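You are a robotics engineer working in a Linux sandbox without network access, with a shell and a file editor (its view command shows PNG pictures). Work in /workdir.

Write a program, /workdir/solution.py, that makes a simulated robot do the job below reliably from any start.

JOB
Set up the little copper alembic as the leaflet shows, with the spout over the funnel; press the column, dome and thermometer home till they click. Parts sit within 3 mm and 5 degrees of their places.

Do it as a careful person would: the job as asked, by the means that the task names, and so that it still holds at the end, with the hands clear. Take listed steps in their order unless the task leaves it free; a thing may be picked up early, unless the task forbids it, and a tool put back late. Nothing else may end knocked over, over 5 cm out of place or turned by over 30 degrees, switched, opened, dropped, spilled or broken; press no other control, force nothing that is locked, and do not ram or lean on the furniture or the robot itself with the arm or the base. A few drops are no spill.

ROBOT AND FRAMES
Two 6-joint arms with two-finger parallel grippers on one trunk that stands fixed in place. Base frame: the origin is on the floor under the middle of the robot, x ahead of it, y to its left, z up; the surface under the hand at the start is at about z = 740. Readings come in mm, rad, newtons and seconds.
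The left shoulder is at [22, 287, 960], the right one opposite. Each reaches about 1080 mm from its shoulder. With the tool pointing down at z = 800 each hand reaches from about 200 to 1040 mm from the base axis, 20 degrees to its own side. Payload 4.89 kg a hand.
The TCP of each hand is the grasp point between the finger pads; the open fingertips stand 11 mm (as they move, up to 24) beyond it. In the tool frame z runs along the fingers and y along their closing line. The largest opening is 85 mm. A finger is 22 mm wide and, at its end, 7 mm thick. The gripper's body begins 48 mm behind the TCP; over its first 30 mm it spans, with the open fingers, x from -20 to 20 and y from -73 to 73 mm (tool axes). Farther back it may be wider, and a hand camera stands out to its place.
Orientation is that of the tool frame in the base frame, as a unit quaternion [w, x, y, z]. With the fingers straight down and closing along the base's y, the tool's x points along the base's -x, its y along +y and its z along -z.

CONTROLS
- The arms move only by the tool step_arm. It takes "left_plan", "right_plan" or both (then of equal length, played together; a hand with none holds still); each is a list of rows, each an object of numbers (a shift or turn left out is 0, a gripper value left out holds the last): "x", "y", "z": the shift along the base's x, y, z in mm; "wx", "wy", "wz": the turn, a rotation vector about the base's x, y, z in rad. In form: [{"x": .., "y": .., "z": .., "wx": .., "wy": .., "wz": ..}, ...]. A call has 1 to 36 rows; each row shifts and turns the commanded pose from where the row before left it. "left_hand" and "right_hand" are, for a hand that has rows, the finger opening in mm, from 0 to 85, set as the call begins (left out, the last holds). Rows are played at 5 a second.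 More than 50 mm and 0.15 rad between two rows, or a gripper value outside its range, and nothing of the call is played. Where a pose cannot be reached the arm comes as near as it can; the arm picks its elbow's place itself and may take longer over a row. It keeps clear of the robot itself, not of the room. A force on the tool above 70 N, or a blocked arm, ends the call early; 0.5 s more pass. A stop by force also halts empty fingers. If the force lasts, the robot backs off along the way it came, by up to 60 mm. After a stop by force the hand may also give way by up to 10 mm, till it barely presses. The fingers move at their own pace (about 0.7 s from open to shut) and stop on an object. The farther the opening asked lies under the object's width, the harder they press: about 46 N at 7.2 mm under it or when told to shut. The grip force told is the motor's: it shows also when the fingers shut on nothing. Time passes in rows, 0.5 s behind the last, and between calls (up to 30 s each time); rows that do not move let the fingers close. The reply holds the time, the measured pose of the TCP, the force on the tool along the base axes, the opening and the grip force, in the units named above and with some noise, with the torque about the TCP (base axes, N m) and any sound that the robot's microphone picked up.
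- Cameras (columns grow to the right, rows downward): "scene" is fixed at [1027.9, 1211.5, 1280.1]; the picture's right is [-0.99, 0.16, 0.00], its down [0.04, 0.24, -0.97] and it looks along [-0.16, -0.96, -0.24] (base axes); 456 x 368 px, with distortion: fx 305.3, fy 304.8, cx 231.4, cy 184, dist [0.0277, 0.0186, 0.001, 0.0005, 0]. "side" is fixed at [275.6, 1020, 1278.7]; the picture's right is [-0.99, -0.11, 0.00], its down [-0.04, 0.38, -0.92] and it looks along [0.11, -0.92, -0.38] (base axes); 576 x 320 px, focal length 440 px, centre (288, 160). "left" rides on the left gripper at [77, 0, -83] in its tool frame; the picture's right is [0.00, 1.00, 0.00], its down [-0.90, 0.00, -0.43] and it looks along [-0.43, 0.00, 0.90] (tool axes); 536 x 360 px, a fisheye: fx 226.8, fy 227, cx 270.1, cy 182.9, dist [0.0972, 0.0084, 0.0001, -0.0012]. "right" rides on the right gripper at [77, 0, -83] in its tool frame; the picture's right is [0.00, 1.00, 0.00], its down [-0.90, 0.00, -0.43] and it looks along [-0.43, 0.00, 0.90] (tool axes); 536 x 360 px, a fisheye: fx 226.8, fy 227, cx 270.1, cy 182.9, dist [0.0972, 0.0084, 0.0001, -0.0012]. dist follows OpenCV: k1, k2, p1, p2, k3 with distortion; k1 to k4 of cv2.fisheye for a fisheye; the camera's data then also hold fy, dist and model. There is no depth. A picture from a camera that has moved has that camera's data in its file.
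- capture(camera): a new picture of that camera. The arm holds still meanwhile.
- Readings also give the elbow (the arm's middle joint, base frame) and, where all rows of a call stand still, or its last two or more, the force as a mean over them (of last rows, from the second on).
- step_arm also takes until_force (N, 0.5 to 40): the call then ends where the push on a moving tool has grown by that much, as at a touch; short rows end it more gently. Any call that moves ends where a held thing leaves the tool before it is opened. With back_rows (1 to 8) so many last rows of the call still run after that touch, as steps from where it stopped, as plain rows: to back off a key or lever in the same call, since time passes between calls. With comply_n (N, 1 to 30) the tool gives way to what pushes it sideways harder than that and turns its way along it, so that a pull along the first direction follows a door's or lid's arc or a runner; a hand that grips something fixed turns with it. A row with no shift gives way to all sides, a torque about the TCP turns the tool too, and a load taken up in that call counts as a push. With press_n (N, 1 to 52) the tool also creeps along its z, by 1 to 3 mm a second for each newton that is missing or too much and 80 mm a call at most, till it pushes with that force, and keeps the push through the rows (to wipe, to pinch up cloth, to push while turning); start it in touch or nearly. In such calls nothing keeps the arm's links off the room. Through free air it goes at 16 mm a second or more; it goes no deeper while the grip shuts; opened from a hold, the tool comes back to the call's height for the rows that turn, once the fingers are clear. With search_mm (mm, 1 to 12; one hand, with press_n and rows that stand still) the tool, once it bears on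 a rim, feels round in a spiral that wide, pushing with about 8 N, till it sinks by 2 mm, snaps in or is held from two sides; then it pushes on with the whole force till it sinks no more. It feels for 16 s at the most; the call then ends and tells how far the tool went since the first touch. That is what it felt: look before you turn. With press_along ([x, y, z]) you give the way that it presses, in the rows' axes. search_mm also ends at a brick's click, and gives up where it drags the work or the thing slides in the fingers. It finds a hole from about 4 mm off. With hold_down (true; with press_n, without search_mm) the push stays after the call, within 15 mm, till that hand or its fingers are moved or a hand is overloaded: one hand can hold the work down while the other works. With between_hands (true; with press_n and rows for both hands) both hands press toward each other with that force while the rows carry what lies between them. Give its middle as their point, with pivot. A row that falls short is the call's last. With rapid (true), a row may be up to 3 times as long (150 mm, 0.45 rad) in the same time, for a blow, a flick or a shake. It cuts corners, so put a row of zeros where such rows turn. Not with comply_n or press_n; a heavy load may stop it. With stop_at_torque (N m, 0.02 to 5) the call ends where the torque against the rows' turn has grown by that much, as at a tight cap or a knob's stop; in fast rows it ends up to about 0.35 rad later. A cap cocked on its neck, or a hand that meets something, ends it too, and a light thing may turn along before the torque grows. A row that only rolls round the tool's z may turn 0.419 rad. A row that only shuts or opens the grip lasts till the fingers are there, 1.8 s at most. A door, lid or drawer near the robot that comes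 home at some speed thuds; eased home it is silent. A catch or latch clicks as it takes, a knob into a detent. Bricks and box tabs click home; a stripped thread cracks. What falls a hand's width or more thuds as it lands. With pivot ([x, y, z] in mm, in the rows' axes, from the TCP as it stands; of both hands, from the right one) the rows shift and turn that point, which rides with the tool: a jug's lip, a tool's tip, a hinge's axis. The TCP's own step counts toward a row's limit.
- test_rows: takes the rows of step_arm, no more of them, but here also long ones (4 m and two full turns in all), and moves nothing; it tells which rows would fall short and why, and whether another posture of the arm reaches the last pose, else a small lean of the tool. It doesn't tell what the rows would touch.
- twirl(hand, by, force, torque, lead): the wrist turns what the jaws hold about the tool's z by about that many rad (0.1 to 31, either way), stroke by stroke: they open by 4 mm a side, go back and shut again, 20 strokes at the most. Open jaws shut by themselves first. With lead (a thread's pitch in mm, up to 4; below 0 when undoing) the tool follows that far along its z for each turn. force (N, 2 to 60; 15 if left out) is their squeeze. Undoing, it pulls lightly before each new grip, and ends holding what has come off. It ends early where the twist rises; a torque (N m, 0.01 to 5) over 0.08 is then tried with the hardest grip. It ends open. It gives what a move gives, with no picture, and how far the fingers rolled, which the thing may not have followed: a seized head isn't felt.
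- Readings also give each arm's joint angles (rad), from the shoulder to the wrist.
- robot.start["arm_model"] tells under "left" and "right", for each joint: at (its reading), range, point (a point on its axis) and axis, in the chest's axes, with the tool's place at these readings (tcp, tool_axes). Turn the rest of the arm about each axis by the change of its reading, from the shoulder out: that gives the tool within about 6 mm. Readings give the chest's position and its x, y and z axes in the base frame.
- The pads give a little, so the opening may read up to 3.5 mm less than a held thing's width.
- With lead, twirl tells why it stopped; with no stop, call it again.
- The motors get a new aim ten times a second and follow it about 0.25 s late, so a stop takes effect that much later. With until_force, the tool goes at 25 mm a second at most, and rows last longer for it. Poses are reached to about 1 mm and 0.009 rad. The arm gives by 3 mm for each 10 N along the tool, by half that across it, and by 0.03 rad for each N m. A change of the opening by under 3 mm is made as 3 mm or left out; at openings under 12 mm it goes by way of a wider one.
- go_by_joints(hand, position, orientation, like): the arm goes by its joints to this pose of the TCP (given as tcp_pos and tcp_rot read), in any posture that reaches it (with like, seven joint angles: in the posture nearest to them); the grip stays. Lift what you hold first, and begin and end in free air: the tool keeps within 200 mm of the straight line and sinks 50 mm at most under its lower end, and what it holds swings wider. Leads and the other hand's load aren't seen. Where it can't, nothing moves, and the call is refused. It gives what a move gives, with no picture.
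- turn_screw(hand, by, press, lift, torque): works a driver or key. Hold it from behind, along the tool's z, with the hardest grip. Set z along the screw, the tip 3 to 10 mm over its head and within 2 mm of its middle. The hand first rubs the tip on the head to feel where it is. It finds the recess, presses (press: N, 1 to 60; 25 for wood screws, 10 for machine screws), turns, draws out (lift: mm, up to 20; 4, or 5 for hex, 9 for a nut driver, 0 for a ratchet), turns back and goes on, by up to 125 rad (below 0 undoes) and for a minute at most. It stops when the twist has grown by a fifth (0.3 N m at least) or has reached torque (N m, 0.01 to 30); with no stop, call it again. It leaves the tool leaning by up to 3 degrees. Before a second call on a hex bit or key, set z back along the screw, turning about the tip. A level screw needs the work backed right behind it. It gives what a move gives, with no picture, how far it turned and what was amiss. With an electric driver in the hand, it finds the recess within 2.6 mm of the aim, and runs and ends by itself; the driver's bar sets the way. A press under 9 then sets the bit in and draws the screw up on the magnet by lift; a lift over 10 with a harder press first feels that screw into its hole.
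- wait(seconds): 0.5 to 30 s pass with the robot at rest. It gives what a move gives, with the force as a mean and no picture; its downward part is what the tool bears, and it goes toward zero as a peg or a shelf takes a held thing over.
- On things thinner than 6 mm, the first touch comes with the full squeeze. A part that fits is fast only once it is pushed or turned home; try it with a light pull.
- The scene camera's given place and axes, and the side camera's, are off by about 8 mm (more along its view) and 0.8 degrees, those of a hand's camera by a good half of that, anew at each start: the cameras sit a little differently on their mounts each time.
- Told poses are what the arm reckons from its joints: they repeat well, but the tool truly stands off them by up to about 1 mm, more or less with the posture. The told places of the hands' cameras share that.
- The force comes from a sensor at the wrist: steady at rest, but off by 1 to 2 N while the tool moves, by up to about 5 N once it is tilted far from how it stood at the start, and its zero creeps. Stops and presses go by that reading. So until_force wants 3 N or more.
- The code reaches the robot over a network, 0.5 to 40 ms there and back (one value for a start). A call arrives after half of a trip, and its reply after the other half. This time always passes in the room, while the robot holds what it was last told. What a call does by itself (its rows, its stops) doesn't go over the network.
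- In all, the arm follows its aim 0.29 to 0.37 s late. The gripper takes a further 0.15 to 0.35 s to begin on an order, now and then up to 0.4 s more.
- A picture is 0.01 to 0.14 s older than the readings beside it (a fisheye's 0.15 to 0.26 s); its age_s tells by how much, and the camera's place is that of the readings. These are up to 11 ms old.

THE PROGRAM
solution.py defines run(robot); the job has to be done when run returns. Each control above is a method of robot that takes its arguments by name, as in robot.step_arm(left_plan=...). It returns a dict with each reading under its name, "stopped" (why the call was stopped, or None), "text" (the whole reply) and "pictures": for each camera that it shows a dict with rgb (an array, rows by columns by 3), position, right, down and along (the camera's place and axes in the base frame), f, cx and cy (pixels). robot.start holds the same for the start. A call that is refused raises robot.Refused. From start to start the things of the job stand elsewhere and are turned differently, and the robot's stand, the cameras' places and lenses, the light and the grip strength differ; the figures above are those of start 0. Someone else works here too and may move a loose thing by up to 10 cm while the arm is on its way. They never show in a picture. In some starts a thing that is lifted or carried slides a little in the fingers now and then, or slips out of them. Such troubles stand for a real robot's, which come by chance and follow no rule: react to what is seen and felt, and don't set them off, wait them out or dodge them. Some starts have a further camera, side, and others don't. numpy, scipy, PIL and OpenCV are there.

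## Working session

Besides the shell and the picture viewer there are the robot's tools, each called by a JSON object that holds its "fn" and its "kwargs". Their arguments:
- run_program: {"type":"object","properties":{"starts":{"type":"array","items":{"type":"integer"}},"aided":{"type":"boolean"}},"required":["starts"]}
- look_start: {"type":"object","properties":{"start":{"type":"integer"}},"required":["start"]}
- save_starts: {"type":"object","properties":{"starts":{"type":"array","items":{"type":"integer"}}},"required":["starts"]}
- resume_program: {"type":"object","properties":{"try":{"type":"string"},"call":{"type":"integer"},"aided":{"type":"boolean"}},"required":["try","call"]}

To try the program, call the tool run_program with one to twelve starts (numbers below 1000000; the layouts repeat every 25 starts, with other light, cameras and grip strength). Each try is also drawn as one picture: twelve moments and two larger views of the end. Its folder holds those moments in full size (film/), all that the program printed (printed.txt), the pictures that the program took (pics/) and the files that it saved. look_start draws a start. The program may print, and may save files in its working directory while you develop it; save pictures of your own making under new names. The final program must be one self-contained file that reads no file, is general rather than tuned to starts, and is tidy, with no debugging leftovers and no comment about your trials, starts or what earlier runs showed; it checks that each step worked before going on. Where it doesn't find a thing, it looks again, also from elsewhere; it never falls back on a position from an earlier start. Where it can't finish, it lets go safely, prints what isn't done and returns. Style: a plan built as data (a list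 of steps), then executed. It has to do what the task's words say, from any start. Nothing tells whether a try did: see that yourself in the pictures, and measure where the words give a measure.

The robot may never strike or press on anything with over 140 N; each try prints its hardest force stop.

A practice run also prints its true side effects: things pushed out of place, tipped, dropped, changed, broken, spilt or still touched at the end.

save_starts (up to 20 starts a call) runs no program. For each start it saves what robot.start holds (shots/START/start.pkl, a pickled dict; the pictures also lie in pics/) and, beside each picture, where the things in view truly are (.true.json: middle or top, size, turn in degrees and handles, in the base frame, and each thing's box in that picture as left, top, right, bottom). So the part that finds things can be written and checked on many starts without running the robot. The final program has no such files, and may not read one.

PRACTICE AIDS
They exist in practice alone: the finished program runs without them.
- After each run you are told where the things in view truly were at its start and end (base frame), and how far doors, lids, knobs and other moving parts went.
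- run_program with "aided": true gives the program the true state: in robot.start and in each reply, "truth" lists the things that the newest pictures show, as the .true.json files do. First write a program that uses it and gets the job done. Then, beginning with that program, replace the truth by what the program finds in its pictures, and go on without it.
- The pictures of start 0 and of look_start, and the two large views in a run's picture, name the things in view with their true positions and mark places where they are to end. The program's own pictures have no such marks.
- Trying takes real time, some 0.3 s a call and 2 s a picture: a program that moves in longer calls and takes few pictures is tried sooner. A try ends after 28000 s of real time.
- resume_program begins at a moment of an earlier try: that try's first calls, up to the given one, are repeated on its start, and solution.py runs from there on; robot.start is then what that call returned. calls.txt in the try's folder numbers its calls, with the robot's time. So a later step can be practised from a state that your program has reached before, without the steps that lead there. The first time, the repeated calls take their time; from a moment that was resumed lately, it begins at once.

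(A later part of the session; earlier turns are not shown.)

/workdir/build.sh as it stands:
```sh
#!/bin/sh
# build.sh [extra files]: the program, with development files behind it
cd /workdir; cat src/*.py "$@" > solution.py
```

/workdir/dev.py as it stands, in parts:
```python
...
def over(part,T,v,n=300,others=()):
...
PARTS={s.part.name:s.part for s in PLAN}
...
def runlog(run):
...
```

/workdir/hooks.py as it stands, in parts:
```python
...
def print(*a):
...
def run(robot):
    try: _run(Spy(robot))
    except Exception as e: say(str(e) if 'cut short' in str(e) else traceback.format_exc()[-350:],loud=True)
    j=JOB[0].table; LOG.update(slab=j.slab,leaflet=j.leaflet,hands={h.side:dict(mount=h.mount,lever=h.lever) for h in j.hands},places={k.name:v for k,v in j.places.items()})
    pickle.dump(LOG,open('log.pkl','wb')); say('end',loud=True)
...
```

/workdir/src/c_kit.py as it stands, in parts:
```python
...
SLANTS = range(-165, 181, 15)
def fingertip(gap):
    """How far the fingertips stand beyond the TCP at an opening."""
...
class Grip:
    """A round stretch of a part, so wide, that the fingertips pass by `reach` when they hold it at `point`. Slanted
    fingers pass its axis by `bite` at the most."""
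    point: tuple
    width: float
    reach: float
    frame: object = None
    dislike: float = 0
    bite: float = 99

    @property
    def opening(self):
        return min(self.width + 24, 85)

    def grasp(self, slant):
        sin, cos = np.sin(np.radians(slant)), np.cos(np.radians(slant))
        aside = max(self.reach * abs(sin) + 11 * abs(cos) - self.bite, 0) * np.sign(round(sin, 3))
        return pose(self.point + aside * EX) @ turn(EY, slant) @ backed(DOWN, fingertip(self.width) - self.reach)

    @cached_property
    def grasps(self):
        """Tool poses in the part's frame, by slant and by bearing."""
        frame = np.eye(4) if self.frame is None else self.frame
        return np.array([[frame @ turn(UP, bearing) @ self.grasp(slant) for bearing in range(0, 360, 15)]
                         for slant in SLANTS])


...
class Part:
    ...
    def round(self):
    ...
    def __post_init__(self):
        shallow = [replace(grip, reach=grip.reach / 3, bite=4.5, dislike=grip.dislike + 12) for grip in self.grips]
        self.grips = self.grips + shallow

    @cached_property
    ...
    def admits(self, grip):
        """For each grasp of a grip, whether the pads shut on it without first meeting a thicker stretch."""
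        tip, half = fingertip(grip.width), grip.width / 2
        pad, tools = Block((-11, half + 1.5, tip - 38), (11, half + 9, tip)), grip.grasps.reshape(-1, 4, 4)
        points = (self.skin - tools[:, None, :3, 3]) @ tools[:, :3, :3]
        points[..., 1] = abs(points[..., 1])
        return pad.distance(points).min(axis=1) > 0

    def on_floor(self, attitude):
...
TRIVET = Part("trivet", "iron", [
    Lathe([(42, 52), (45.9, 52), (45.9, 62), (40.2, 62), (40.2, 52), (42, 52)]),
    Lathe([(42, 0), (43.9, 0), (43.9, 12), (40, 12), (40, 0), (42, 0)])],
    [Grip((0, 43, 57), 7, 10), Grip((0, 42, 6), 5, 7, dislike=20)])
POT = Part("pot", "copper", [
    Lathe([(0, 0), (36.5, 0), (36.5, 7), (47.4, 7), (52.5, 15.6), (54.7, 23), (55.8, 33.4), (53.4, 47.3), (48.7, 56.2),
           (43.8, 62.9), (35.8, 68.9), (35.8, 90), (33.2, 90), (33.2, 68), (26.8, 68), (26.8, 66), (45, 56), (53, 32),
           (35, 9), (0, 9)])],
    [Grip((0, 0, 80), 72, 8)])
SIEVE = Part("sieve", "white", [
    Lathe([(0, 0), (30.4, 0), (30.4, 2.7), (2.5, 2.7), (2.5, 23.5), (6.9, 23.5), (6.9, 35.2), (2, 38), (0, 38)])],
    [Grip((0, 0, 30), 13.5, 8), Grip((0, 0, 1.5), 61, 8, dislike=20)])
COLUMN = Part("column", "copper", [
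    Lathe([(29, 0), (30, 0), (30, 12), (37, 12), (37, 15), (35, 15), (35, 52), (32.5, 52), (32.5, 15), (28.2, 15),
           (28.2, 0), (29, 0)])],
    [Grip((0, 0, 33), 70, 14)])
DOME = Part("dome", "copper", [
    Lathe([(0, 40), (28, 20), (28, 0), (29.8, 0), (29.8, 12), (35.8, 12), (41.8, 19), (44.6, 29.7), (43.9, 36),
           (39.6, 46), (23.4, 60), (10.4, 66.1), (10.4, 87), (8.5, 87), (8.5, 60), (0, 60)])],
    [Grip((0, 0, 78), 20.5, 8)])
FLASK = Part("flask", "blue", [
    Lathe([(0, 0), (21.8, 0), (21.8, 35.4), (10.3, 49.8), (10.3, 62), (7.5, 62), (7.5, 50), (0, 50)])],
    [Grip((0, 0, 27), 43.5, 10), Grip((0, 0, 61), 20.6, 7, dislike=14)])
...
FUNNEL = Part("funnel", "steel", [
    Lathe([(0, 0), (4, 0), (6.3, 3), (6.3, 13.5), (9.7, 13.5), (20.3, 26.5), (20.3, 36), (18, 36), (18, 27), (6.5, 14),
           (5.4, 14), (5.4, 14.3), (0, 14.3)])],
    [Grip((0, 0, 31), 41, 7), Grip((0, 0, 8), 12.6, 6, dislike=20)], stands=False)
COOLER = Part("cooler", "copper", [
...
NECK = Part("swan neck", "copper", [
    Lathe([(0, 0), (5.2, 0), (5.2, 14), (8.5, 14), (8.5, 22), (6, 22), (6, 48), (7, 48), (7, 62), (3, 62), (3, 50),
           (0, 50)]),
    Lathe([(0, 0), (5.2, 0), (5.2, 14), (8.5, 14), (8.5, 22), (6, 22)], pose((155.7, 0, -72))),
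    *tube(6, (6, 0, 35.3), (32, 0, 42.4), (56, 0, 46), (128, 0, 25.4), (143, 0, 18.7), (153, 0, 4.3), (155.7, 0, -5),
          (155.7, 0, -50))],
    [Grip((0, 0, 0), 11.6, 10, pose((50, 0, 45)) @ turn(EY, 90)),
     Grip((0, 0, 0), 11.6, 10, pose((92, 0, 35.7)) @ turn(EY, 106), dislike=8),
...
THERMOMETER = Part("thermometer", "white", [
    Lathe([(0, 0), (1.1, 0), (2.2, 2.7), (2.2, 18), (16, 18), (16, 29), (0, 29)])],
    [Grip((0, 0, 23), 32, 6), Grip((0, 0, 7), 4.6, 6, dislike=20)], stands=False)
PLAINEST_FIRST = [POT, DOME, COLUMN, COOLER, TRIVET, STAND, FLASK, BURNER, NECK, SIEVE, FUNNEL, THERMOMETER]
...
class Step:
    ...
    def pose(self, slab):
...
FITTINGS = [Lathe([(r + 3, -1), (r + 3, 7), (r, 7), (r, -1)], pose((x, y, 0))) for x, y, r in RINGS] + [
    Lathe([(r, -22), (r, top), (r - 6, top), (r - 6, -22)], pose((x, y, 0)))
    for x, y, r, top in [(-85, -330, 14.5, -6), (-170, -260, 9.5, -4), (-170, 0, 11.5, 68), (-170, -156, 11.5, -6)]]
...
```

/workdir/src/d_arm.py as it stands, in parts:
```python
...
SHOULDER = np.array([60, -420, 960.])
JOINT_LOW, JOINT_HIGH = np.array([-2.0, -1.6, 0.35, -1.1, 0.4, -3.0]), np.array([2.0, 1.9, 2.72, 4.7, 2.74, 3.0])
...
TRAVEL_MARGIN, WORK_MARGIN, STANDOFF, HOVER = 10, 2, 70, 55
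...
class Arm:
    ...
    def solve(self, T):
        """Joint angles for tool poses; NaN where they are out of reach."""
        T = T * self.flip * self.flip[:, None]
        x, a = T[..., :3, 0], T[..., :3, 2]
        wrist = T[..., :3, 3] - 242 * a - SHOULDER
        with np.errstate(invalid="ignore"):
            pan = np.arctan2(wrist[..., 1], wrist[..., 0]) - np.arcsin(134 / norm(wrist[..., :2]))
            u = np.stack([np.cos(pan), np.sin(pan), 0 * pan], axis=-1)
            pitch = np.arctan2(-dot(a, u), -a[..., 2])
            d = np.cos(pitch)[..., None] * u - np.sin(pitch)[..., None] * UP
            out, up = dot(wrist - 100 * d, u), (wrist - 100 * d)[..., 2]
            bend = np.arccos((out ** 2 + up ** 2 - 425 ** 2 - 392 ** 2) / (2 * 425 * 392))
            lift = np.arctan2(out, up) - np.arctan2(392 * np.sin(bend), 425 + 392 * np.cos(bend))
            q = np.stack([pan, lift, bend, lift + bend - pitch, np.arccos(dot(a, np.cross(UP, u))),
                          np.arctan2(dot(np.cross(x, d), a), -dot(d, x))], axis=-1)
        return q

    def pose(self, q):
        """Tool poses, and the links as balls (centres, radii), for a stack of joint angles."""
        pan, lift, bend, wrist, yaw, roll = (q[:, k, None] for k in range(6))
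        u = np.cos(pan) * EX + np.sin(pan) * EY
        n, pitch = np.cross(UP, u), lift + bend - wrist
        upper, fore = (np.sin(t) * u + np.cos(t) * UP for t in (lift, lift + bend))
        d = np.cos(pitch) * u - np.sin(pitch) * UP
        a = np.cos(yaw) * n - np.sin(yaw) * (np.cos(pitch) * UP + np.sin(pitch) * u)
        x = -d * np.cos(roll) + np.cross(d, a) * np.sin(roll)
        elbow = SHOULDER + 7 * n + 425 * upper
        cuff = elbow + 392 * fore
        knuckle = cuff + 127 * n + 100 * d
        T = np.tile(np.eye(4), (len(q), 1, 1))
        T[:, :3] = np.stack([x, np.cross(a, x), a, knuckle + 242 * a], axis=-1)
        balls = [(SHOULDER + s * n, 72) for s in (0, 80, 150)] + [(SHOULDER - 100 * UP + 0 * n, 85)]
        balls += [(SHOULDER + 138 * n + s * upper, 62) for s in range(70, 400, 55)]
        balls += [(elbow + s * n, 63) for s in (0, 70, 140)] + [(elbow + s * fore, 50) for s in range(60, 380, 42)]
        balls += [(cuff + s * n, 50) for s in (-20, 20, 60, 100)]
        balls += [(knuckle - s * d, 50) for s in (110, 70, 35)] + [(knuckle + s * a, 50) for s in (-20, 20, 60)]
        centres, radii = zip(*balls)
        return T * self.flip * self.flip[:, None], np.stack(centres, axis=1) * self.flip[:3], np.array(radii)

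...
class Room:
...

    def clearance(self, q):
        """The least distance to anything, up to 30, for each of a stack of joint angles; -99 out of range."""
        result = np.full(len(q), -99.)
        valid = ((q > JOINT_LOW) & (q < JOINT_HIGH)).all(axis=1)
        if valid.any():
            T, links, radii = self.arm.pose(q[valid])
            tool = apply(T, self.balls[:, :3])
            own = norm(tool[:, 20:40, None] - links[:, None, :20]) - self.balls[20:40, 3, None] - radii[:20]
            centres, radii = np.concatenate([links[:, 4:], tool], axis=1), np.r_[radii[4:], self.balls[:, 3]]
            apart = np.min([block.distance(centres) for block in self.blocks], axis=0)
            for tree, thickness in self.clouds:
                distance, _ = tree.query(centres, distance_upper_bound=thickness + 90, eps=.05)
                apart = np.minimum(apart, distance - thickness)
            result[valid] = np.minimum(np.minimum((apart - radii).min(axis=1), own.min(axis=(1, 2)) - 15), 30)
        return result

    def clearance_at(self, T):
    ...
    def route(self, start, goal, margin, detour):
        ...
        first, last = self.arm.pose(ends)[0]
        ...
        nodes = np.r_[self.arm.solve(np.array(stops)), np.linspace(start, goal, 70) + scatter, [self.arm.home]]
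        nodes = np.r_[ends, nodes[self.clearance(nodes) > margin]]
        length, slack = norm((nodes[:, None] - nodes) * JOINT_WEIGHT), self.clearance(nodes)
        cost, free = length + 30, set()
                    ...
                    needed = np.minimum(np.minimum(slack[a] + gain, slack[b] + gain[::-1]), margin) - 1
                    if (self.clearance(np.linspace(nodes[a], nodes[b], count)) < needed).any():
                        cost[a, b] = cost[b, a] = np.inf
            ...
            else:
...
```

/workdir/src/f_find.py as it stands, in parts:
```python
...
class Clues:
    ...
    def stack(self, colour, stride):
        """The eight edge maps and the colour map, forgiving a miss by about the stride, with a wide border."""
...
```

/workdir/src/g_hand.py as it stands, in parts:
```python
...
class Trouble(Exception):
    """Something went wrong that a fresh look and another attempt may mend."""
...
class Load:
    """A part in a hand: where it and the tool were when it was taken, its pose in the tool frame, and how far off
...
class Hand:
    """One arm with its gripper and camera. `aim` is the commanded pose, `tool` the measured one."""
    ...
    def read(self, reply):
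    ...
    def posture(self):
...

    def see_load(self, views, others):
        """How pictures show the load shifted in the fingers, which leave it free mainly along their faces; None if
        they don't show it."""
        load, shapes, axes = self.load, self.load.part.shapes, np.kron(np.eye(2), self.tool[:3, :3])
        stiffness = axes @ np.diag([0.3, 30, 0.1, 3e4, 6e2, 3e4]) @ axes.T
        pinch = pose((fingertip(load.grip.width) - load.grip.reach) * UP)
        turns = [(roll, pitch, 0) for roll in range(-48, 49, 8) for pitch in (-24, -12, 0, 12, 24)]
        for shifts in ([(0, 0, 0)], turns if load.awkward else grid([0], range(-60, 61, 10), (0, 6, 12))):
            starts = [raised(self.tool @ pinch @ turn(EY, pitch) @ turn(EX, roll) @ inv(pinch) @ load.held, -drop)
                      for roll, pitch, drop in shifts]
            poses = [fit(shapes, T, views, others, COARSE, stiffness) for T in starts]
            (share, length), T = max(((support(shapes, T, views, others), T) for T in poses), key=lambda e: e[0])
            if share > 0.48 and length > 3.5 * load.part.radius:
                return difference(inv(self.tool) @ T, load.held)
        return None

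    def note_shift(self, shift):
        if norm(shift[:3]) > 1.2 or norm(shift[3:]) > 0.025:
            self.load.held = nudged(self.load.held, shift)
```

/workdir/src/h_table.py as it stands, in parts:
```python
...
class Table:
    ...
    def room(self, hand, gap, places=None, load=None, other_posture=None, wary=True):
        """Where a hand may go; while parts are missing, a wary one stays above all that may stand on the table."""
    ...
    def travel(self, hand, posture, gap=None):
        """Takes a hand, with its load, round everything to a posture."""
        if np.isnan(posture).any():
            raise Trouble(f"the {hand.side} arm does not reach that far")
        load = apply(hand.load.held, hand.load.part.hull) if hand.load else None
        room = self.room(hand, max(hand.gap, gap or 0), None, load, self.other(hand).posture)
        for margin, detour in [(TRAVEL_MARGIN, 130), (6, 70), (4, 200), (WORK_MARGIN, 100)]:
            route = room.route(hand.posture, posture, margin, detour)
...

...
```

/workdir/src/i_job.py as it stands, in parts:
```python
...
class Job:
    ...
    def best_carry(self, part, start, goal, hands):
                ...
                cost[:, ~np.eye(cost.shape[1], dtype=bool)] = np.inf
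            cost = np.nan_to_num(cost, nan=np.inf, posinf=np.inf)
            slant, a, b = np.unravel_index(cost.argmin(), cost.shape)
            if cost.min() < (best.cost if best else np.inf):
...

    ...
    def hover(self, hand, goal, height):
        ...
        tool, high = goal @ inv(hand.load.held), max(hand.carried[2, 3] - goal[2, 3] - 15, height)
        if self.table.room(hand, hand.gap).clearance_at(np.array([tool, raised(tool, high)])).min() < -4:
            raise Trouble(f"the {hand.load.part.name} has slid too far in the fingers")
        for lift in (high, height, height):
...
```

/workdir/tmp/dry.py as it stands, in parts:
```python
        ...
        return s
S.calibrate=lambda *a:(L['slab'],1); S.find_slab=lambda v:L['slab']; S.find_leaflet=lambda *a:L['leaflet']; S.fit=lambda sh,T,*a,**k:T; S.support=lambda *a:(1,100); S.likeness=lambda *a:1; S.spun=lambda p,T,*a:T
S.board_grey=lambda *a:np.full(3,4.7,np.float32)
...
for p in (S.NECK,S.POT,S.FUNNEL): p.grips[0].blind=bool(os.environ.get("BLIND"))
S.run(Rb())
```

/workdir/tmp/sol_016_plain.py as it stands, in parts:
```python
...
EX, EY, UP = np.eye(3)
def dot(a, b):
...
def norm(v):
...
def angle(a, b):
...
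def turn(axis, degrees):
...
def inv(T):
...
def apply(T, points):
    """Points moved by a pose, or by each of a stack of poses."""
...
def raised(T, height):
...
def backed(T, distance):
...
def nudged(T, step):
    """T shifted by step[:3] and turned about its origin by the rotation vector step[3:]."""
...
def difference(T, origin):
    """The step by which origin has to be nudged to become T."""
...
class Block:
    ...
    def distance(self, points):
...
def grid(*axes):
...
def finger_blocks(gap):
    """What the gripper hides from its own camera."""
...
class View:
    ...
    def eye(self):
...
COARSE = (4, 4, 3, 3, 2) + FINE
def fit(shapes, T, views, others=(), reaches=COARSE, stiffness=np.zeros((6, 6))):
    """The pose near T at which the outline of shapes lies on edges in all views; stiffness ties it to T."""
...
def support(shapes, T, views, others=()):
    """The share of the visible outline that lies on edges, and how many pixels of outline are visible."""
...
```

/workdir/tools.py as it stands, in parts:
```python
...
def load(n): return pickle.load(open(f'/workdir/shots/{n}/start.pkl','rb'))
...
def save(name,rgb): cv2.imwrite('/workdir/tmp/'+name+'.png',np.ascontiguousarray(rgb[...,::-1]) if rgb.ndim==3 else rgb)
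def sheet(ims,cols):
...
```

```bash
cd /workdir && sed -i 's/Grip((0, 0, 8), 12.6, 6, dislike=20)/Grip((0, 0, 2), 12.6, 10, dislike=20)/; s/Grip((0, 0, 7), 4.6, 6, dislike=20)/Grip((0, 0, 6), 4.6, 7, dislike=20)/' src/c_kit.py && cat > tmp/n2.py <<'E'
exec(open('/workdir/tmp/c.py').read().split("if __name__")[0])
print(' '*14,*[f'{s:3d}' for s in list(SLANTS)[11:]])
for p in (POT,DOME,COLUMN,TRIVET,FLASK,NECK,SIEVE,FUNNEL,THERMOMETER):
    for k,g in enumerate(p.grips):
        a=p.admits(g).reshape(24,24)
        if not a.all(): print(p.name.ljust(12),k,*[f'{s:3d}' for s in a.sum(1)[11:]])
print(NECK.admits(NECK.grips[0]).reshape(24,24).astype(int)[[4,5,6,16,17,18]])
E
python tmp/n2.py
```

```text
                 0  15  30  45  60  75  90 105 120 135 150 165 180
pot          0  24  24  24  24  24  24  24   0   0   0   0   0   0
pot          1  24  24  24  24  24  24  24   1   0   0   0   0   0
dome         0  24  24  24  10  11  24  24  24   0   0   0   0   0
dome         1  24  24  24  24  24  24  24  24   0   0   0   0   0
column       0  24  24  24  24  24  24  24  24  24   0   0   0   0
column       1  24  24  24  24  24  24  24  24  24  24  10   0   0
trivet       0  24  24   8   0   0   0   0   0   0   0   8  24  24
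trivet       1  24  21   0   0   0   0   0   0   0   0   0  21  24
trivet       2  24   0   0   0   0   0   0   0   0   0   0   0  24
trivet       3  24   0   0   0   0   0   0   0   0   0   0   0  24
flask        1  24  24  24  24  24  24  24  24   0   0   0   0   0
flask        3  24  24  24  24  24  24  24  24  24   0   0   0   0
swan neck    0   6   6   8  14  16  24  24  24  16  12   8   6   6
swan neck    2   6   6  18  24  24  24  24  24  24  24   6   0   0
swan neck    3   6   8  10  16  20  24  24  24  24  24  24  24  24
swan neck    4   2   8  24  24  24  24  24  24  24  22  16   8   2
swan neck    6   2  12  24  24  24  24  24  24  24  24  24  10   0
swan neck    7   6  10  14  16  22  24  24  24  24  24  24  24  24
sieve        0  24  24  24  24  24  24  24  24  24   0   0   0   0
sieve        2  24  24  24  24  24  24  24  24  24   0   0   0   0
funnel       1   0   0   0   0   0   0  24   0   0   0   0   0  24
funnel       3   0   0   0   0   0   0  24  24  24  24  24  24  24
thermometer  1   0   0   0   0   0   0  24   6   0  12  24  24  24
thermometer  3   0   0   0   0   0   0  24  24  24  24  24  24  24
[[1 1 1 1 1 1 1 1 1 1 1 1 1 1 1 1 1 1 1 1 1 1 1 1]
 [1 1 1 1 1 1 1 1 1 1 1 1 1 1 1 1 1 1 1 1 1 1 1 1]
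 [1 1 1 1 1 1 1 1 1 1 1 1 1 1 1 1 1 1 1 1 1 1 1 1]
 [1 1 1 1 1 1 1 1 1 1 1 1 1 1 1 1 1 1 1 1 1 1 1 1]
 [1 1 1 1 1 1 1 1 1 1 1 1 1 1 1 1 1 1 1 1 1 1 1 1]
 [1 1 1 1 1 1 1 1 1 1 1 1 1 1 1 1 1 1 1 1 1 1 1 1]]
```

```bash
cd /workdir && sed -i 's/Block((-11, half + 1.5, tip - 38)/Block((-11, half + 2.5, tip - 38)/' src/c_kit.py && python tmp/n2.py | grep -v "^\[\|^ \[" | head -14; cat > tmp/n3.py <<'E'
"n3.py RUN a b: see_load on the helper's views between two calls"
exec(open('/workdir/dev.py').read())
ims=[]
for run,a,b in [('015_start132',550,561),('015_start138',542,551)]:
    V,L=runlog(run); own=[v for v in V if v.e['held'] and v.e['call']<=b][-1]; W=[v for v in V if a<v.e['call']<=b and v.hand is not own.hand]
    h=Hand.__new__(Hand); h.tool,h.gap=own.tool,own.e['gap']
    first=[v for v in V if v.e['held'] and v.e['held'][0]=='swan neck' and v.hand is own.hand and v.e['call']>a-12][0]
    h.load=Load(NECK,NECK.grips[4],turn(EX,90),None,first.e['held'][1],np.zeros(6))
    others=[(finger_blocks(h.gap),h.tool),(FITTINGS[4:],L['slab'])]+[(PARTS[k].shapes,T) for k,T in own.e['places'].items()]
    t0=time.time(); s=h.see_load(W,others); print(run,len(W),None if s is None else s*[1,1,1,57,57,57],round(time.time()-t0),'s')
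    T=h.carried if s is None else h.tool@nudged(h.load.held,s); print(support(NECK.shapes,T,W,others),angle(T[:3,2],UP),[(t['centre'],t['tilt'],t['yaw']) for v in W for t in v.e['truth'] if t['name']=='swan neck'][-1:],apply(T,(78.5,0,-5)))
    ims+=[over(NECK,T,v,300,others) for v in W]
save('a',sheet(ims,3))
E
rm -f tmp/a.png; python tmp/n3.py
```

```text
                 0  15  30  45  60  75  90 105 120 135 150 165 180
pot          0  24  24  24  24  24  24  24  20   0   0   0   0   0
pot          1  24  24  24  24  24  24  24  24   0   0   0   0   0
dome         0  24  24  24  24  24  24  24  24   0   0   0   0   0
dome         1  24  24  24  24  24  24  24  24   0   0   0   0   0
trivet       0  24  24  24   0   0   0   0   0   0   0  24  24  24
trivet       1  24  24  18   0   0   0   0   0   0   0  18  24  24
trivet       2  24   0   0   0   0   0   0   0   0   0   0   0  24
trivet       3  24   0   0   0   0   0   0   0   0   0   0   0  24
flask        1  24  24  24  24  24  24  24  24  24   0   0   0   0
flask        3  24  24  24  24  24  24  24  24  24   0   0   0   0
swan neck    0   6   8  10  24  24  24  24  24  24  24  10   8   6
swan neck    2  20  18  22  24  24  24  24  24  24  24  24   6   6
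swan neck    3   6   8  12  16  20  24  24  24  24  24  24  24  24
015_start132 3 None 26 s
(np.float64(0.29632786909216147), np.float64(1302.0)) 0.1522476119037258 [([511.0, 33.0, 1071.0], 19, -87.0)] [ 496.64   41.59 1065.69]
015_start138 3 [ -3.68  -6.06 -12.28  16.01  -2.9    0.25] 25 s
(np.float64(0.5282259403664823), np.float64(1049.2999999999997)) 16.10667527456701 [([515.0, -70.0, 1037.0], 15, -133.0)] [ 513.29  -67.76 1037.85]
```

View /workdir/tmp/a.png

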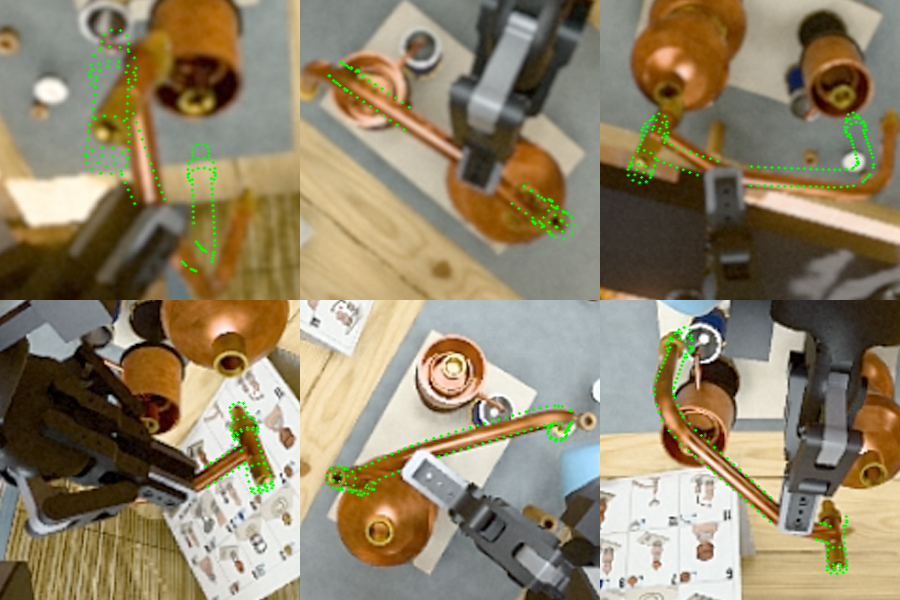

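```bash
cd /workdir && python - <<'E'
p='src/g_hand.py'; s=open(p).read()
a=s.index("    def see_load"); b=s.index("    def note_shift")
s=s[:a]+'''    def see_load(self, views, others):
        """How pictures show the load shifted in the fingers, which leave it free mainly along their faces; None if
        they don't show it."""
        load, shapes, axes = self.load, self.load.part.shapes, np.kron(np.eye(2), self.tool[:3, :3])
        stiffness, reaches = axes @ np.diag([0.3, 30, 0.1, 3e4, 6e2, 3e4]) @ axes.T, COARSE
        guesses = grid([0], range(-60, 61, 10), [0], (0, 6, 12))
        if load.awkward:
            stiffness, reaches = 0 * stiffness, (7, 7, 5, 5) + COARSE
            guesses = grid(range(-36, 37, 12), (-18, 0, 18), (-14, 0, 14), [0])
        pinch = pose((fingertip(load.grip.width) - load.grip.reach) * UP)
        for shifts in ([(0, 0, 0, 0)], guesses):
            starts = [raised(self.tool @ pinch @ turn(EY, pitch) @ turn(EX, roll) @ pose(slide * EX) @ inv(pinch)
                             @ load.held, -drop) for roll, pitch, slide, drop in shifts]
            poses = [fit(shapes, T, views, others, reaches, stiffness) for T in starts]
            (share, length), T = max(((support(shapes, T, views, others), T) for T in poses), key=lambda e: e[0])
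            if share > 0.48 and length > 3.5 * load.part.radius:
                return difference(inv(self.tool) @ T, load.held)
        return None

'''+s[b:]
open(p,'w').write(s)
E
cat >> tmp/n3.py <<'E'
E
sed -i 's/^ims=\[\]/ims=[]; _s=support; SS=[]\ndef support(*a):\n    r=_s(*a); SS.append(int(100*r[0])); return r/; s/^    ims+=/    print(SS[0],sorted(SS)[::-1][:25]); SS.clear(); ims+=/' tmp/n3.py; rm -f tmp/a.png; python tmp/n3.py
```

```text
015_start132 3 None 20 s
(np.float64(0.29632786909216147), np.float64(1302.0)) 0.1522476119037258 [([511.0, 33.0, 1071.0], 19, -87.0)] [ 496.64   41.59 1065.69]
36 [41, 40, 40, 39, 39, 38, 38, 38, 38, 38, 38, 38, 37, 37, 37, 37, 36, 36, 36, 36, 35, 35, 35, 35, 35]
015_start138 3 [-4.22 -6.27  1.6   1.89 -4.69 -0.33] 0 s
(np.float64(0.5105550406816554), np.float64(951.2999999999998)) 1.9246173430813305 [([515.0, -70.0, 1037.0], 15, -133.0)] [ 524.82  -68.51 1028.16]
51 [51, 51]
```

```bash
cd /workdir && cat > tmp/n4.py <<'E'
exec(open('/workdir/dev.py').read())
ims=[]
for run,a,b in [('015_start132',550,561)]:
    V,L=runlog(run); own=[v for v in V if v.e['held'] and v.e['call']<=b][-1]; W=[v for v in V if a<v.e['call']<=b and v.hand is not own.hand]
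    others=[(finger_blocks(own.e['gap']),own.tool),(FITTINGS[4:],L['slab'])]+[(PARTS[k].shapes,T) for k,T in own.e['places'].items()]
    R=[]
    for az in range(0,360,20):
        T=pose((511,33,1071))@turn(apply(turn(UP,az),EX),19)@turn(UP,-87)@pose((-78.5,0,5))
        U=fit(NECK.shapes,T,W,others,COARSE); R.append((support(NECK.shapes,U,W,others),az,U))
    R.sort(key=lambda e:-e[0][0]); print([(int(100*q[0]),az) for q,az,U in R[:8]]); T=R[0][2]
    print(difference(inv(own.tool)@T,own.e['held'][1])*[1,1,1,57,57,57],apply(T,(78.5,0,-5)),angle(T[:3,2],UP),[support(NECK.shapes,T,[v],others) for v in W]); print(own.e['held'][1])
    ims+=[over(NECK,T,v,300,others) for v in W]
save('a',sheet(ims,3))
E
rm -f tmp/a.png; python tmp/n4.py
```

```text
[(56, 240), (55, 260), (53, 220), (39, 200), (36, 280), (34, 320), (33, 160), (33, 300)]
[-14.3    6.08  13.3  -14.44  -8.89 -10.27] [ 510.29   33.   1072.58] 19.77624974274335 [(np.float64(0.5913409617245419), np.float64(541.625)), (np.float64(0.5442994636718508), np.float64(365.05)), (np.float64(0.5323160324482551), np.float64(537.9499999999999))]
[[ -0.97  -0.18   0.18  38.93]
 [ -0.     0.71   0.71 -31.82]
 [ -0.26   0.68  -0.68  66.22]
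 [  0.     0.     0.     1.  ]]
```

```bash
cd /workdir && python - <<'E'
p='src/g_hand.py'; s=open(p).read()
a=s.index("        stiffness, reaches = axes"); b=s.index("            (share, length), T")
s=s[:a]+'''        stiffness = axes @ np.diag([0.3, 30, 0.1, 3e4, 6e2, 3e4]) @ axes.T
        rounds = [[(0, 0, 0, 0)], grid([0], range(-60, 61, 10), [0], (0, 6, 12))]
        if load.awkward:
            stiffness, rounds = 0 * stiffness, [grid(range(-32, 33, 8), (-18, -9, 0, 9, 18), (-9, 0, 9), [0])]
        pinch = self.tool @ pose((fingertip(load.grip.width) - load.grip.reach) * UP)
        for slips in rounds:
            starts = [raised(pinch @ turn(EY, pitch) @ turn(UP, yaw) @ turn(EX, roll) @ inv(pinch), -drop)
                      for roll, pitch, yaw, drop in slips]
            poses = [fit(shapes, slip @ self.carried, views, others, COARSE, stiffness) for slip in starts]
'''+s[b:]
open(p,'w').write(s)
E
rm -f tmp/a.png; python tmp/n3.py
```

```text
015_start132 3 [-13.91   6.5   12.71 -14.45  -8.74 -10.22] 35 s
(np.float64(0.571279527379134), np.float64(1437.625)) 19.692626433426653 [([511.0, 33.0, 1071.0], 19, -87.0)] [ 510.21   33.2  1073.18]
33 [57, 57, 57, 44, 43, 42, 41, 41, 40, 40, 40, 39, 39, 39, 38, 38, 38, 38, 38, 38, 37, 37, 37, 37, 37]
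015_start138 3 [ -8.7  -11.22  -7.96  13.64  -5.52  -6.52] 33 s
(np.float64(0.6919758789860091), np.float64(990.5)) 15.15895645404563 [([515.0, -70.0, 1037.0], 15, -133.0)] [ 515.01  -70.6  1039.11]
41 [69, 69, 68, 65, 65, 64, 63, 54, 54, 54, 53, 53, 53, 53, 53, 52, 52, 51, 50, 49, 49, 49, 48, 48, 48]
```

```bash
cd /workdir && for r in 015_start139 015_start129 014_start127 014_start130 014_start137; do echo $r; grep -A4 "carry trivet" runs/$r/log.txt | grep "carry trivet\|load\|missed" | cut -c1-110 | sed 's/cpu[0-9]*//' | tail -4; done
```

```text
015_start139
[143 479s ]  carry trivet left grip 1 58.7 lean 45.0 52.0
[178 591s ]  carry trivet left grip 0 35.4 lean 50.0 45.0
[199 656s ]  carry trivet left grip 0 35.5 lean 50.0 45.0
[203 669s ]  carry trivet left grip 0 35.5 lean 50.0 45.0
015_start129
[213 729s ]  carry trivet left grip 0 29.6 lean 62.0 30.0
[217 747s ]  carry trivet left grip 0 29.6 lean 62.0 30.0
[237 820s ]  carry trivet left grip 0 27.6 lean 58.0 30.0
[242 839s ]  carry trivet left grip 0 27.5 lean 58.0 30.0
014_start127
[77 260s ]  carry trivet left grip 0 21.9 lean 23.0 60.0
[94 314s ]  carry trivet left grip 0 3.6 lean 8.0 0.0
[99 336s ]  carry trivet left grip 0 3.6 lean 8.0 0.0
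014_start130
[113 444s ]  carry trivet left grip 0 6.2 lean 15.0 15.0
[118 460s ]  carry trivet left grip 0 6.2 lean 15.0 15.0
014_start137
[69 238s ]  carry trivet right grip 0 1.5 lean 0.0 0.0
[75 263s ]  carry trivet right grip 0 1.5 lean 0.0 0.0
```

```bash
cd /workdir && python - <<'E'
def sub(p,*pairs):
    s=open(p).read()
    for old,new in pairs:
        assert s.count(old)==1,(p,old,s.count(old)); s=s.replace(old,new)
    open(p,'w').write(s)
sub('src/c_kit.py',
("""    fingers pass its axis by `bite` at the most.\"\"\"""","""    fingers pass its axis by `bite` at the most. A curved stretch swings into line with the pads, and rolls out of a
    shallow hold.\"\"\""""),
("    bite: float = 99\n","    bite: float = 99\n    curved: bool = False\n"),
("""        shallow = [replace(grip, reach=grip.reach / 3, bite=4.5, dislike=grip.dislike + 12) for grip in self.grips]
        self.grips = self.grips + shallow
""","""        self.grips = self.grips + [replace(grip, reach=grip.reach / 3, bite=4.5, dislike=grip.dislike + 12)
                                   for grip in self.grips if not grip.curved]
"""),
("        return pad.distance(points).min(axis=1) > 0\n","        return grip.curved | (pad.distance(points).min(axis=1) > 0)\n"),
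("[Grip((0, 43, 57), 7, 10), Grip((0, 42, 6), 5, 7, dislike=20)]","[Grip((0, 43, 57), 7, 10, curved=True), Grip((0, 42, 6), 5, 7, dislike=20, curved=True)]"),
("pose((50, 0, 45)) @ turn(EY, 90)),","pose((50, 0, 45)) @ turn(EY, 90), curved=True),"))
sub('src/g_hand.py',
("""            starts = [raised(pinch @ turn(EY, pitch) @ turn(UP, yaw) @ turn(EX, roll) @ inv(pinch), -drop)
                      for roll, pitch, yaw, drop in slips]
            poses = [fit(shapes, slip @ self.carried, views, others, COARSE, stiffness) for slip in starts]
            (share, length), T = max(((support(shapes, T, views, others), T) for T in poses), key=lambda e: e[0])
            if share > 0.48 and length > 3.5 * load.part.radius:
                return difference(inv(self.tool) @ T, load.held)
""","""            poses = [raised(pinch @ turn(EY, pitch) @ turn(UP, yaw) @ turn(EX, roll) @ inv(pinch) @ self.carried, -drop)
                     for roll, pitch, yaw, drop in slips]
            for count in (len(poses), 10 * load.awkward):
                poses[:count] = [fit(shapes, T, views, others, COARSE, stiffness) for T in poses[:count]]
                poses.sort(key=lambda T: -support(shapes, T, views, others)[0])
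            share, length = support(shapes, poses[0], views, others)
            if share > 0.48 and length > 3.5 * load.part.radius:
                return difference(inv(self.tool) @ poses[0], load.held)
"""))
E
awk 'length>120' src/*.py; python tmp/n3.py
cat > tmp/n5.py <<'E'
"visible length of the load in the own camera vs. the limit"
exec(open('/workdir/dev.py').read())
from collections import defaultdict
D=defaultdict(list)
for run in ['012_start75','012_start62','012_start73','012_start59','015_start139','014_start130']:
    V,L=runlog(run)
    for v in V:
        if v.e['held'] and 'seat' in v.tag and norm(v.tool[:3,3]-v.e['tool'][:3,3])<1:
            p=PARTS[v.e['held'][0]]; q,n=support(p.shapes,v.tool@v.e['held'][1],[v],[(PARTS[k].shapes,T) for k,T in v.e['places'].items()]); D[p.name].append((int(100*q),round(n/p.radius,1)))
for k,v in D.items(): print(k,[(a,float(b)) for a,b in v])
E
python tmp/n5.py
```

```text
015_start132 3 [-14.05   6.37  12.86 -14.45  -8.83 -10.24] 36 s
(np.float64(0.5711688529554668), np.float64(1441.125)) 19.73597792568873 [([511.0, 33.0, 1071.0], 19, -87.0)] [ 510.18   33.11 1073.04]
33 [57, 57, 57, 57, 57, 56, 56, 46, 45, 44, 44, 43, 42, 42, 41, 41, 41, 40, 40, 40, 40, 40, 39, 39, 39]
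015_start138 3 [ -8.62 -11.41  -8.06  13.71  -5.5   -6.32] 36 s
(np.float64(0.6954562601666116), np.float64(987.0)) 15.137004171241403 [([515.0, -70.0, 1037.0], 15, -133.0)] [ 514.91  -70.54 1038.74]
41 [69, 69, 69, 69, 68, 68, 68, 65, 65, 65, 65, 64, 64, 63, 57, 57, 54, 54, 54, 54, 54, 53, 53, 53, 53]
burner [(64, 9.7), (49, 11.0), (58, 9.0), (50, 10.9), (56, 10.8), (69, 10.1)]
trivet [(47, 18.8), (30, 19.3), (35, 16.7), (31, 19.4), (36, 13.2), (36, 21.8)]
pot [(57, 14.8), (28, 14.8), (44, 13.0), (53, 14.9), (60, 15.0), (61, 15.1)]
sieve [(61, 8.0), (50, 8.4), (67, 7.6), (59, 8.4), (62, 8.1), (51, 8.5)]
column [(54, 16.7), (67, 18.7), (64, 16.1), (35, 19.0), (64, 17.6), (53, 17.7)]
dome [(56, 5.7), (60, 5.9), (68, 5.2), (68, 5.8), (37, 5.7), (61, 6.3)]
flask [(55, 10.4), (65, 10.4), (65, 10.3), (67, 9.4), (70, 10.1), (62, 8.5)]
stand [(45, 10.1), (61, 16.1), (45, 8.7), (52, 10.5), (33, 10.3), (47, 11.0)]
funnel [(60, 12.6), (68, 14.8), (66, 13.8), (61, 13.2), (67, 13.4), (61, 15.3)]
cooler [(48, 17.0), (60, 14.2), (59, 14.9), (37, 14.9), (60, 18.3), (52, 14.8), (47, 18.7)]
swan neck [(47, 3.4), (50, 3.8), (37, 3.0), (53, 3.4), (46, 1.6), (36, 1.5)]
thermometer [(59, 5.6), (67, 7.5), (65, 6.8), (64, 6.1), (64, 6.6), (59, 6.7)]
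```

```bash
cd /workdir && sed -i 's/if share > 0.48 and length > 3.5 \* load.part.radius:/if share > 0.48 and length > 2 * load.part.radius:/' src/g_hand.py && sed -i '/grips\[0\].blind/d; s/^S.run(Rb())/if os.environ.get("BLIND"): S.Load.awkward=property(lambda l: l.part is S.NECK)\nS.run(Rb())/; s/S.support=lambda \*a:(1,100)/S.support=lambda *a:(1,1000)/' tmp/dry.py && ./build.sh hooks.py && (time BLIND=1 python tmp/dry.py 012_start75 | tail -5) 2>&1 | tail -8; grep "carry\|load 3" tmp/log.txt | cut -c1-100 | awk 'NR%2==0'
```

```text
    raise LinAlgError("SVD did not converge")
numpy.linalg.LinAlgError: SVD did not converge

[390 779s cpu46] end

real	0m45.642s
user	0m43.780s
sys	0m2.028s
[44 119s cpu5]  carry burner left grip 0 5.6 lean 1.0 0.0
[73 175s cpu9]  carry trivet left grip 0 2.5 lean 0.0 0.0
[101 222s cpu13]  carry pot left grip 0 6.1 lean 0.0 0.0
[137 298s cpu17]  carry sieve right grip 0 3.3 lean 1.0 0.0
[166 352s cpu20]  carry column right grip 0 5.2 lean 0.0 0.0
[199 408s cpu24]  carry dome right grip 0 1.3 lean 0.0 0.0
[232 470s cpu28]  carry flask right grip 0 2.2 lean 0.0 0.0
[259 517s cpu32]  carry stand right grip 0 7.4 lean 0.0 0.0
[286 563s cpu35]  carry funnel right grip 0 1.1 lean 2.0 0.0
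[316 619s cpu38]  carry cooler right grip 0 3.7 lean 15.0 15.0
[353 698s cpu43]  carry swan neck left grip 0 9.9 lean 1.0 0.0
[379 751s cpu44]   load 3 [ -7.4  19.   -4.3 -30.1 -14.9 -13.6] gap 10
```

```bash
cd /workdir && sed -i 's/traceback.format_exc()\[-350:\]/"".join(l.split("\\n")[0].split(",",1)[-1] for l in traceback.format_exception(e))[-600:]/' hooks.py && ./build.sh hooks.py && BLIND=1 python tmp/dry.py 012_start75 | tail -5; tail -8 tmp/log.txt | cut -c1-150
```

```text
[369 727s cpu52] !! While setting the swan neck: the swan neck has slid too far in the fingers
[390 779s cpu56] Traceback (most recent call last): line 1778, in run line 1721, in run line 1705, in complete line 1767, in g line 1639, in do line 1767, in g line 1767, in g line 1489, in fetch line 1767, in g line 1358, in inspect line 1265, in look line 1225, in travel line 537, in route line 76, in difference line 1159, in scipy.spatial.transform._rotation.Rotation.from_matrix line 1862, in svd line 172, in _raise_linalgerror_svd_nonconvergencenumpy.linalg.LinAlgError: SVD did not converge
[390 779s cpu56] end
[361 712s cpu52]  fetched swan neck for [ 15.  70. 245.] tilt 0.0 hd -84.5
[369 727s cpu52]   load 3 [-11.3  15.7   7.7 -30.1 -14.9 -13.6] gap 10
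[369 727s cpu52] !! While setting the swan neck: the swan neck has slid too far in the fingers
[379 751s cpu53]   load 3 [ -7.4  19.   -4.3 -30.1 -14.9 -13.6] gap 10
[386 772s cpu53]   press 7 [-170.    -0.3   53.1] tilt 0.7 hd -90.2 [0.0, 0.0, 0.0] 10
[390 779s cpu56]  carry swan neck left grip 0 9.9 lean 1.0 0.0
[390 779s cpu56] Traceback (most recent call last): line 1778, in run line 1721, in run line 1705, in complete line 1767, in g line 1639, in do line 1
[390 779s cpu56] end
numpy/linalg/_linalg.py:2431: RuntimeWarning: invalid value encountered in det
  r = _umath_linalg.det(a, signature=signature)
```

```bash
cd /workdir && python - <<'E'
def sub(p,*pairs):
    s=open(p).read()
    for old,new in pairs:
        assert s.count(old)==1,(p,old,s.count(old)); s=s.replace(old,new)
    open(p,'w').write(s)
s=open('src/d_arm.py').read()
a=s.index('        """Joint angles for tool poses; NaN'); b=s.index("    def pose(self, q)")
s=s[:a]+'''        """Joint angles for tool poses; where those are out of reach, the elbow's angle is out of its range."""
        T = T * self.flip * self.flip[:, None]
        x, a = T[..., :3, 0], T[..., :3, 2]
        wrist = T[..., :3, 3] - 242 * a - SHOULDER
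        far = norm(wrist[..., :2])
        pan = np.arctan2(wrist[..., 1], wrist[..., 0]) - np.arcsin(134 / np.maximum(far, 134))
        u = np.stack([np.cos(pan), np.sin(pan), 0 * pan], axis=-1)
        pitch = np.arctan2(-dot(a, u), -a[..., 2])
        d = np.cos(pitch)[..., None] * u - np.sin(pitch)[..., None] * UP
        out, up = dot(wrist - 100 * d, u), (wrist - 100 * d)[..., 2]
        bend = np.arccos(np.clip((out ** 2 + up ** 2 - 425 ** 2 - 392 ** 2) / (2 * 425 * 392), -1, 1)) * (far > 134)
        lift = np.arctan2(out, up) - np.arctan2(392 * np.sin(bend), 425 + 392 * np.cos(bend))
        return np.stack([pan, lift, bend, lift + bend - pitch, np.radians(angle(a, np.cross(UP, u))),
                         np.arctan2(dot(np.cross(x, d), a), -dot(d, x))], axis=-1)

'''+s[b:]
open('src/d_arm.py','w').write(s)
sub('src/d_arm.py',
("""    def clearance(self, q):
""","""    def clearance(self, q, in_range=True):
"""),
("valid = ((q > JOINT_LOW) & (q < JOINT_HIGH)).all(axis=1)\n","valid = ((q > JOINT_LOW) & (q < JOINT_HIGH)).all(axis=1) | (not in_range)\n"),
("self.clearance(nodes)\n        cost","self.clearance(nodes, False)\n        cost"),
("(self.clearance(np.linspace(nodes[a], nodes[b], count)) < needed)","(self.clearance(np.linspace(nodes[a], nodes[b], count), False) < needed)"))
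sub('src/h_table.py',
("""        if np.isnan(posture).any():
            raise Trouble(f"the {hand.side} arm does not reach that far")
""",""),
("""        for margin, detour in [(TRAVEL_MARGIN""","""        if posture[2] == 0:
            raise Trouble(f"the {hand.side} arm does not reach that far")
        for margin, detour in [(TRAVEL_MARGIN"""))
sub('src/i_job.py',
("            cost = np.nan_to_num(cost, nan=np.inf, posinf=np.inf)\n",""),
("""        if self.table.room(hand, hand.gap).clearance_at(np.array([tool, raised(tool, high)])).min() < -4:
""","""        needed = np.array([raised(tool, high), tool, backed(tool, STANDOFF)])
        if self.table.room(hand, hand.gap).clearance_at(needed).min() < -4:
"""))
E
awk 'length>120' src/*.py; ./build.sh hooks.py && BLIND=1 python tmp/dry.py 012_start75 | tail -12 | cut -c1-200;  python tmp/dry.py 012_start62 | tail -3
```

```text
[478 1008s cpu92] !! While getting clear: the swan neck has slid too far in the fingers
[560 1218s cpu103] !! While setting the swan neck: the swan neck has slid too far in the fingers
[572 1244s cpu107] !! While getting clear: the swan neck has slid too far in the fingers
[659 1484s cpu117] !! While setting the swan neck: the swan neck has slid too far in the fingers
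[673 1533s cpu129] !! While getting clear: the swan neck has slid too far in the fingers
[799 1867s cpu215] !! While setting the swan neck: the swan neck has slid too far in the fingers
[813 1912s cpu216] !! While getting clear: the swan neck has slid too far in the fingers
[879 2092s cpu225] !! While setting the swan neck: the swan neck has slid too far in the fingers
[891 2134s cpu226] !! While getting clear: the swan neck has slid too far in the fingers
[949 2290s cpu237] !! While setting the swan neck: the swan neck has slid too far in the fingers
[949 2290s cpu237] cut short in development
[949 2290s cpu237] end
[428 866s cpu65] !! While setting the thermometer: there is no room to press the thermometer home
[501 1011s cpu71] !! The alembic is set up.
[501 1011s cpu71] end
```

```bash
cd /workdir && grep "thermometer" tmp/log.txt | grep "carry\|!!" | cut -c1-120; grep -h "press_on_top\|press .* tool" runs/01[245]*/log.txt | wc -l; for f in runs/012_start62 runs/012_start75 runs/014_start137; do awk '/carry thermometer/{f=1} f' $f/log.txt | grep "carry\|press\|snap\|touch" | cut -c1-120| sed 's/cpu[0-9]*//' | tail -6; done
```

```text
[398 815s cpu63]  carry thermometer right grip 0 11.2 lean 11.0 15.0
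[402 825s cpu64]  carry thermometer right grip 0 11.2 lean 11.0 15.0
[428 866s cpu65] !! While setting the thermometer: there is no room to press the thermometer home
[430 868s cpu65]  carry thermometer left grip 0 3.3 lean 15.0 15.0
[441 897s cpu67]  carry thermometer left grip 0 3.3 lean 15.0 15.0
0
[451 1347s ]  carry thermometer right 10.8 lean 13.0 15.0
[466 1383s ]   touch True [ 14.7  69.7 302.5] tilt 0.2 hd 74.9 [0.8, 0.4, 0.2]
[467 1386s ]   press 7  [ 14.6  69.6 299.4] tilt 0.1 hd 74.9 [1.1, 1.0, 6.9] 31.6
[468 1388s ]   press 13  [ 14.9  69.9 297.9] tilt 0.4 hd 75.0 [0.8, 0.8, 12.1] 31.6
[469 1390s ]    robot: ['heard: snap'] at [722.0, 38.8, 1103.7] gap 31.6 of 8 rows /do:thermometer/press
[469 1390s ]   press 18  [ 14.7  69.8 293.6] tilt 0.6 hd 74.9 [1.5, 1.1, 18.0] 31.6
[414 1183s ]   press 10 {'search_mm': 4} [ 12.8  67.9 298.3] tilt 0.7 hd 44.8 [2.6, 2.2, 6.6] 31.5
[415 1185s ]   press 13  [ 13.   68.  298.2] tilt 0.9 hd 44.8 [3.4, 2.7, 12.5] 31.5
[416 1188s ]   press 18  [ 13.6  68.  297.4] tilt 1.0 hd 44.8 [4.0, 2.5, 16.5] 31.5
[417 1190s ]   press 23  [ 13.9  67.9 296.5] tilt 1.2 hd 44.8 [4.5, 2.6, 23.0] 31.5
[418 1192s ]    robot: ['heard: snap'] at [538.0, 17.9, 1104.8] gap 31.5 of 8 rows /do:thermometer/press
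[418 1192s ]   press 28  [ 13.7  68.1 292.6] tilt 1.2 hd 44.8 [4.9, 2.8, 26.9] 31.5
[593 1740s ]  carry thermometer right grip 0 31.4 lean 14.0 60.0
[609 1780s ]   touch True [ 16.1  70.3 300.2] tilt 0.3 hd -105.0 [1.3, 2.5, -1.8]
[610 1782s ]   press 14 [ 16.1  70.5 295.2] tilt 1.0 hd -105.1 [3.1, 2.7, 13.7] 31.8
[611 1785s ]   press 18 [ 16.2  70.4 294.5] tilt 1.3 hd -105.1 [3.6, 2.8, 17.8] 31.8
[612 1787s ]    robot: ['heard: snap'] at [708.9, 53.8, 1094.7] gap 31.8 of 8 rows /do:thermometer/press
[612 1787s ]   press 23 [ 15.7  70.4 291. ] tilt 1.4 hd -105.1 [4.2, 2.6, 22.4] 31.8
```

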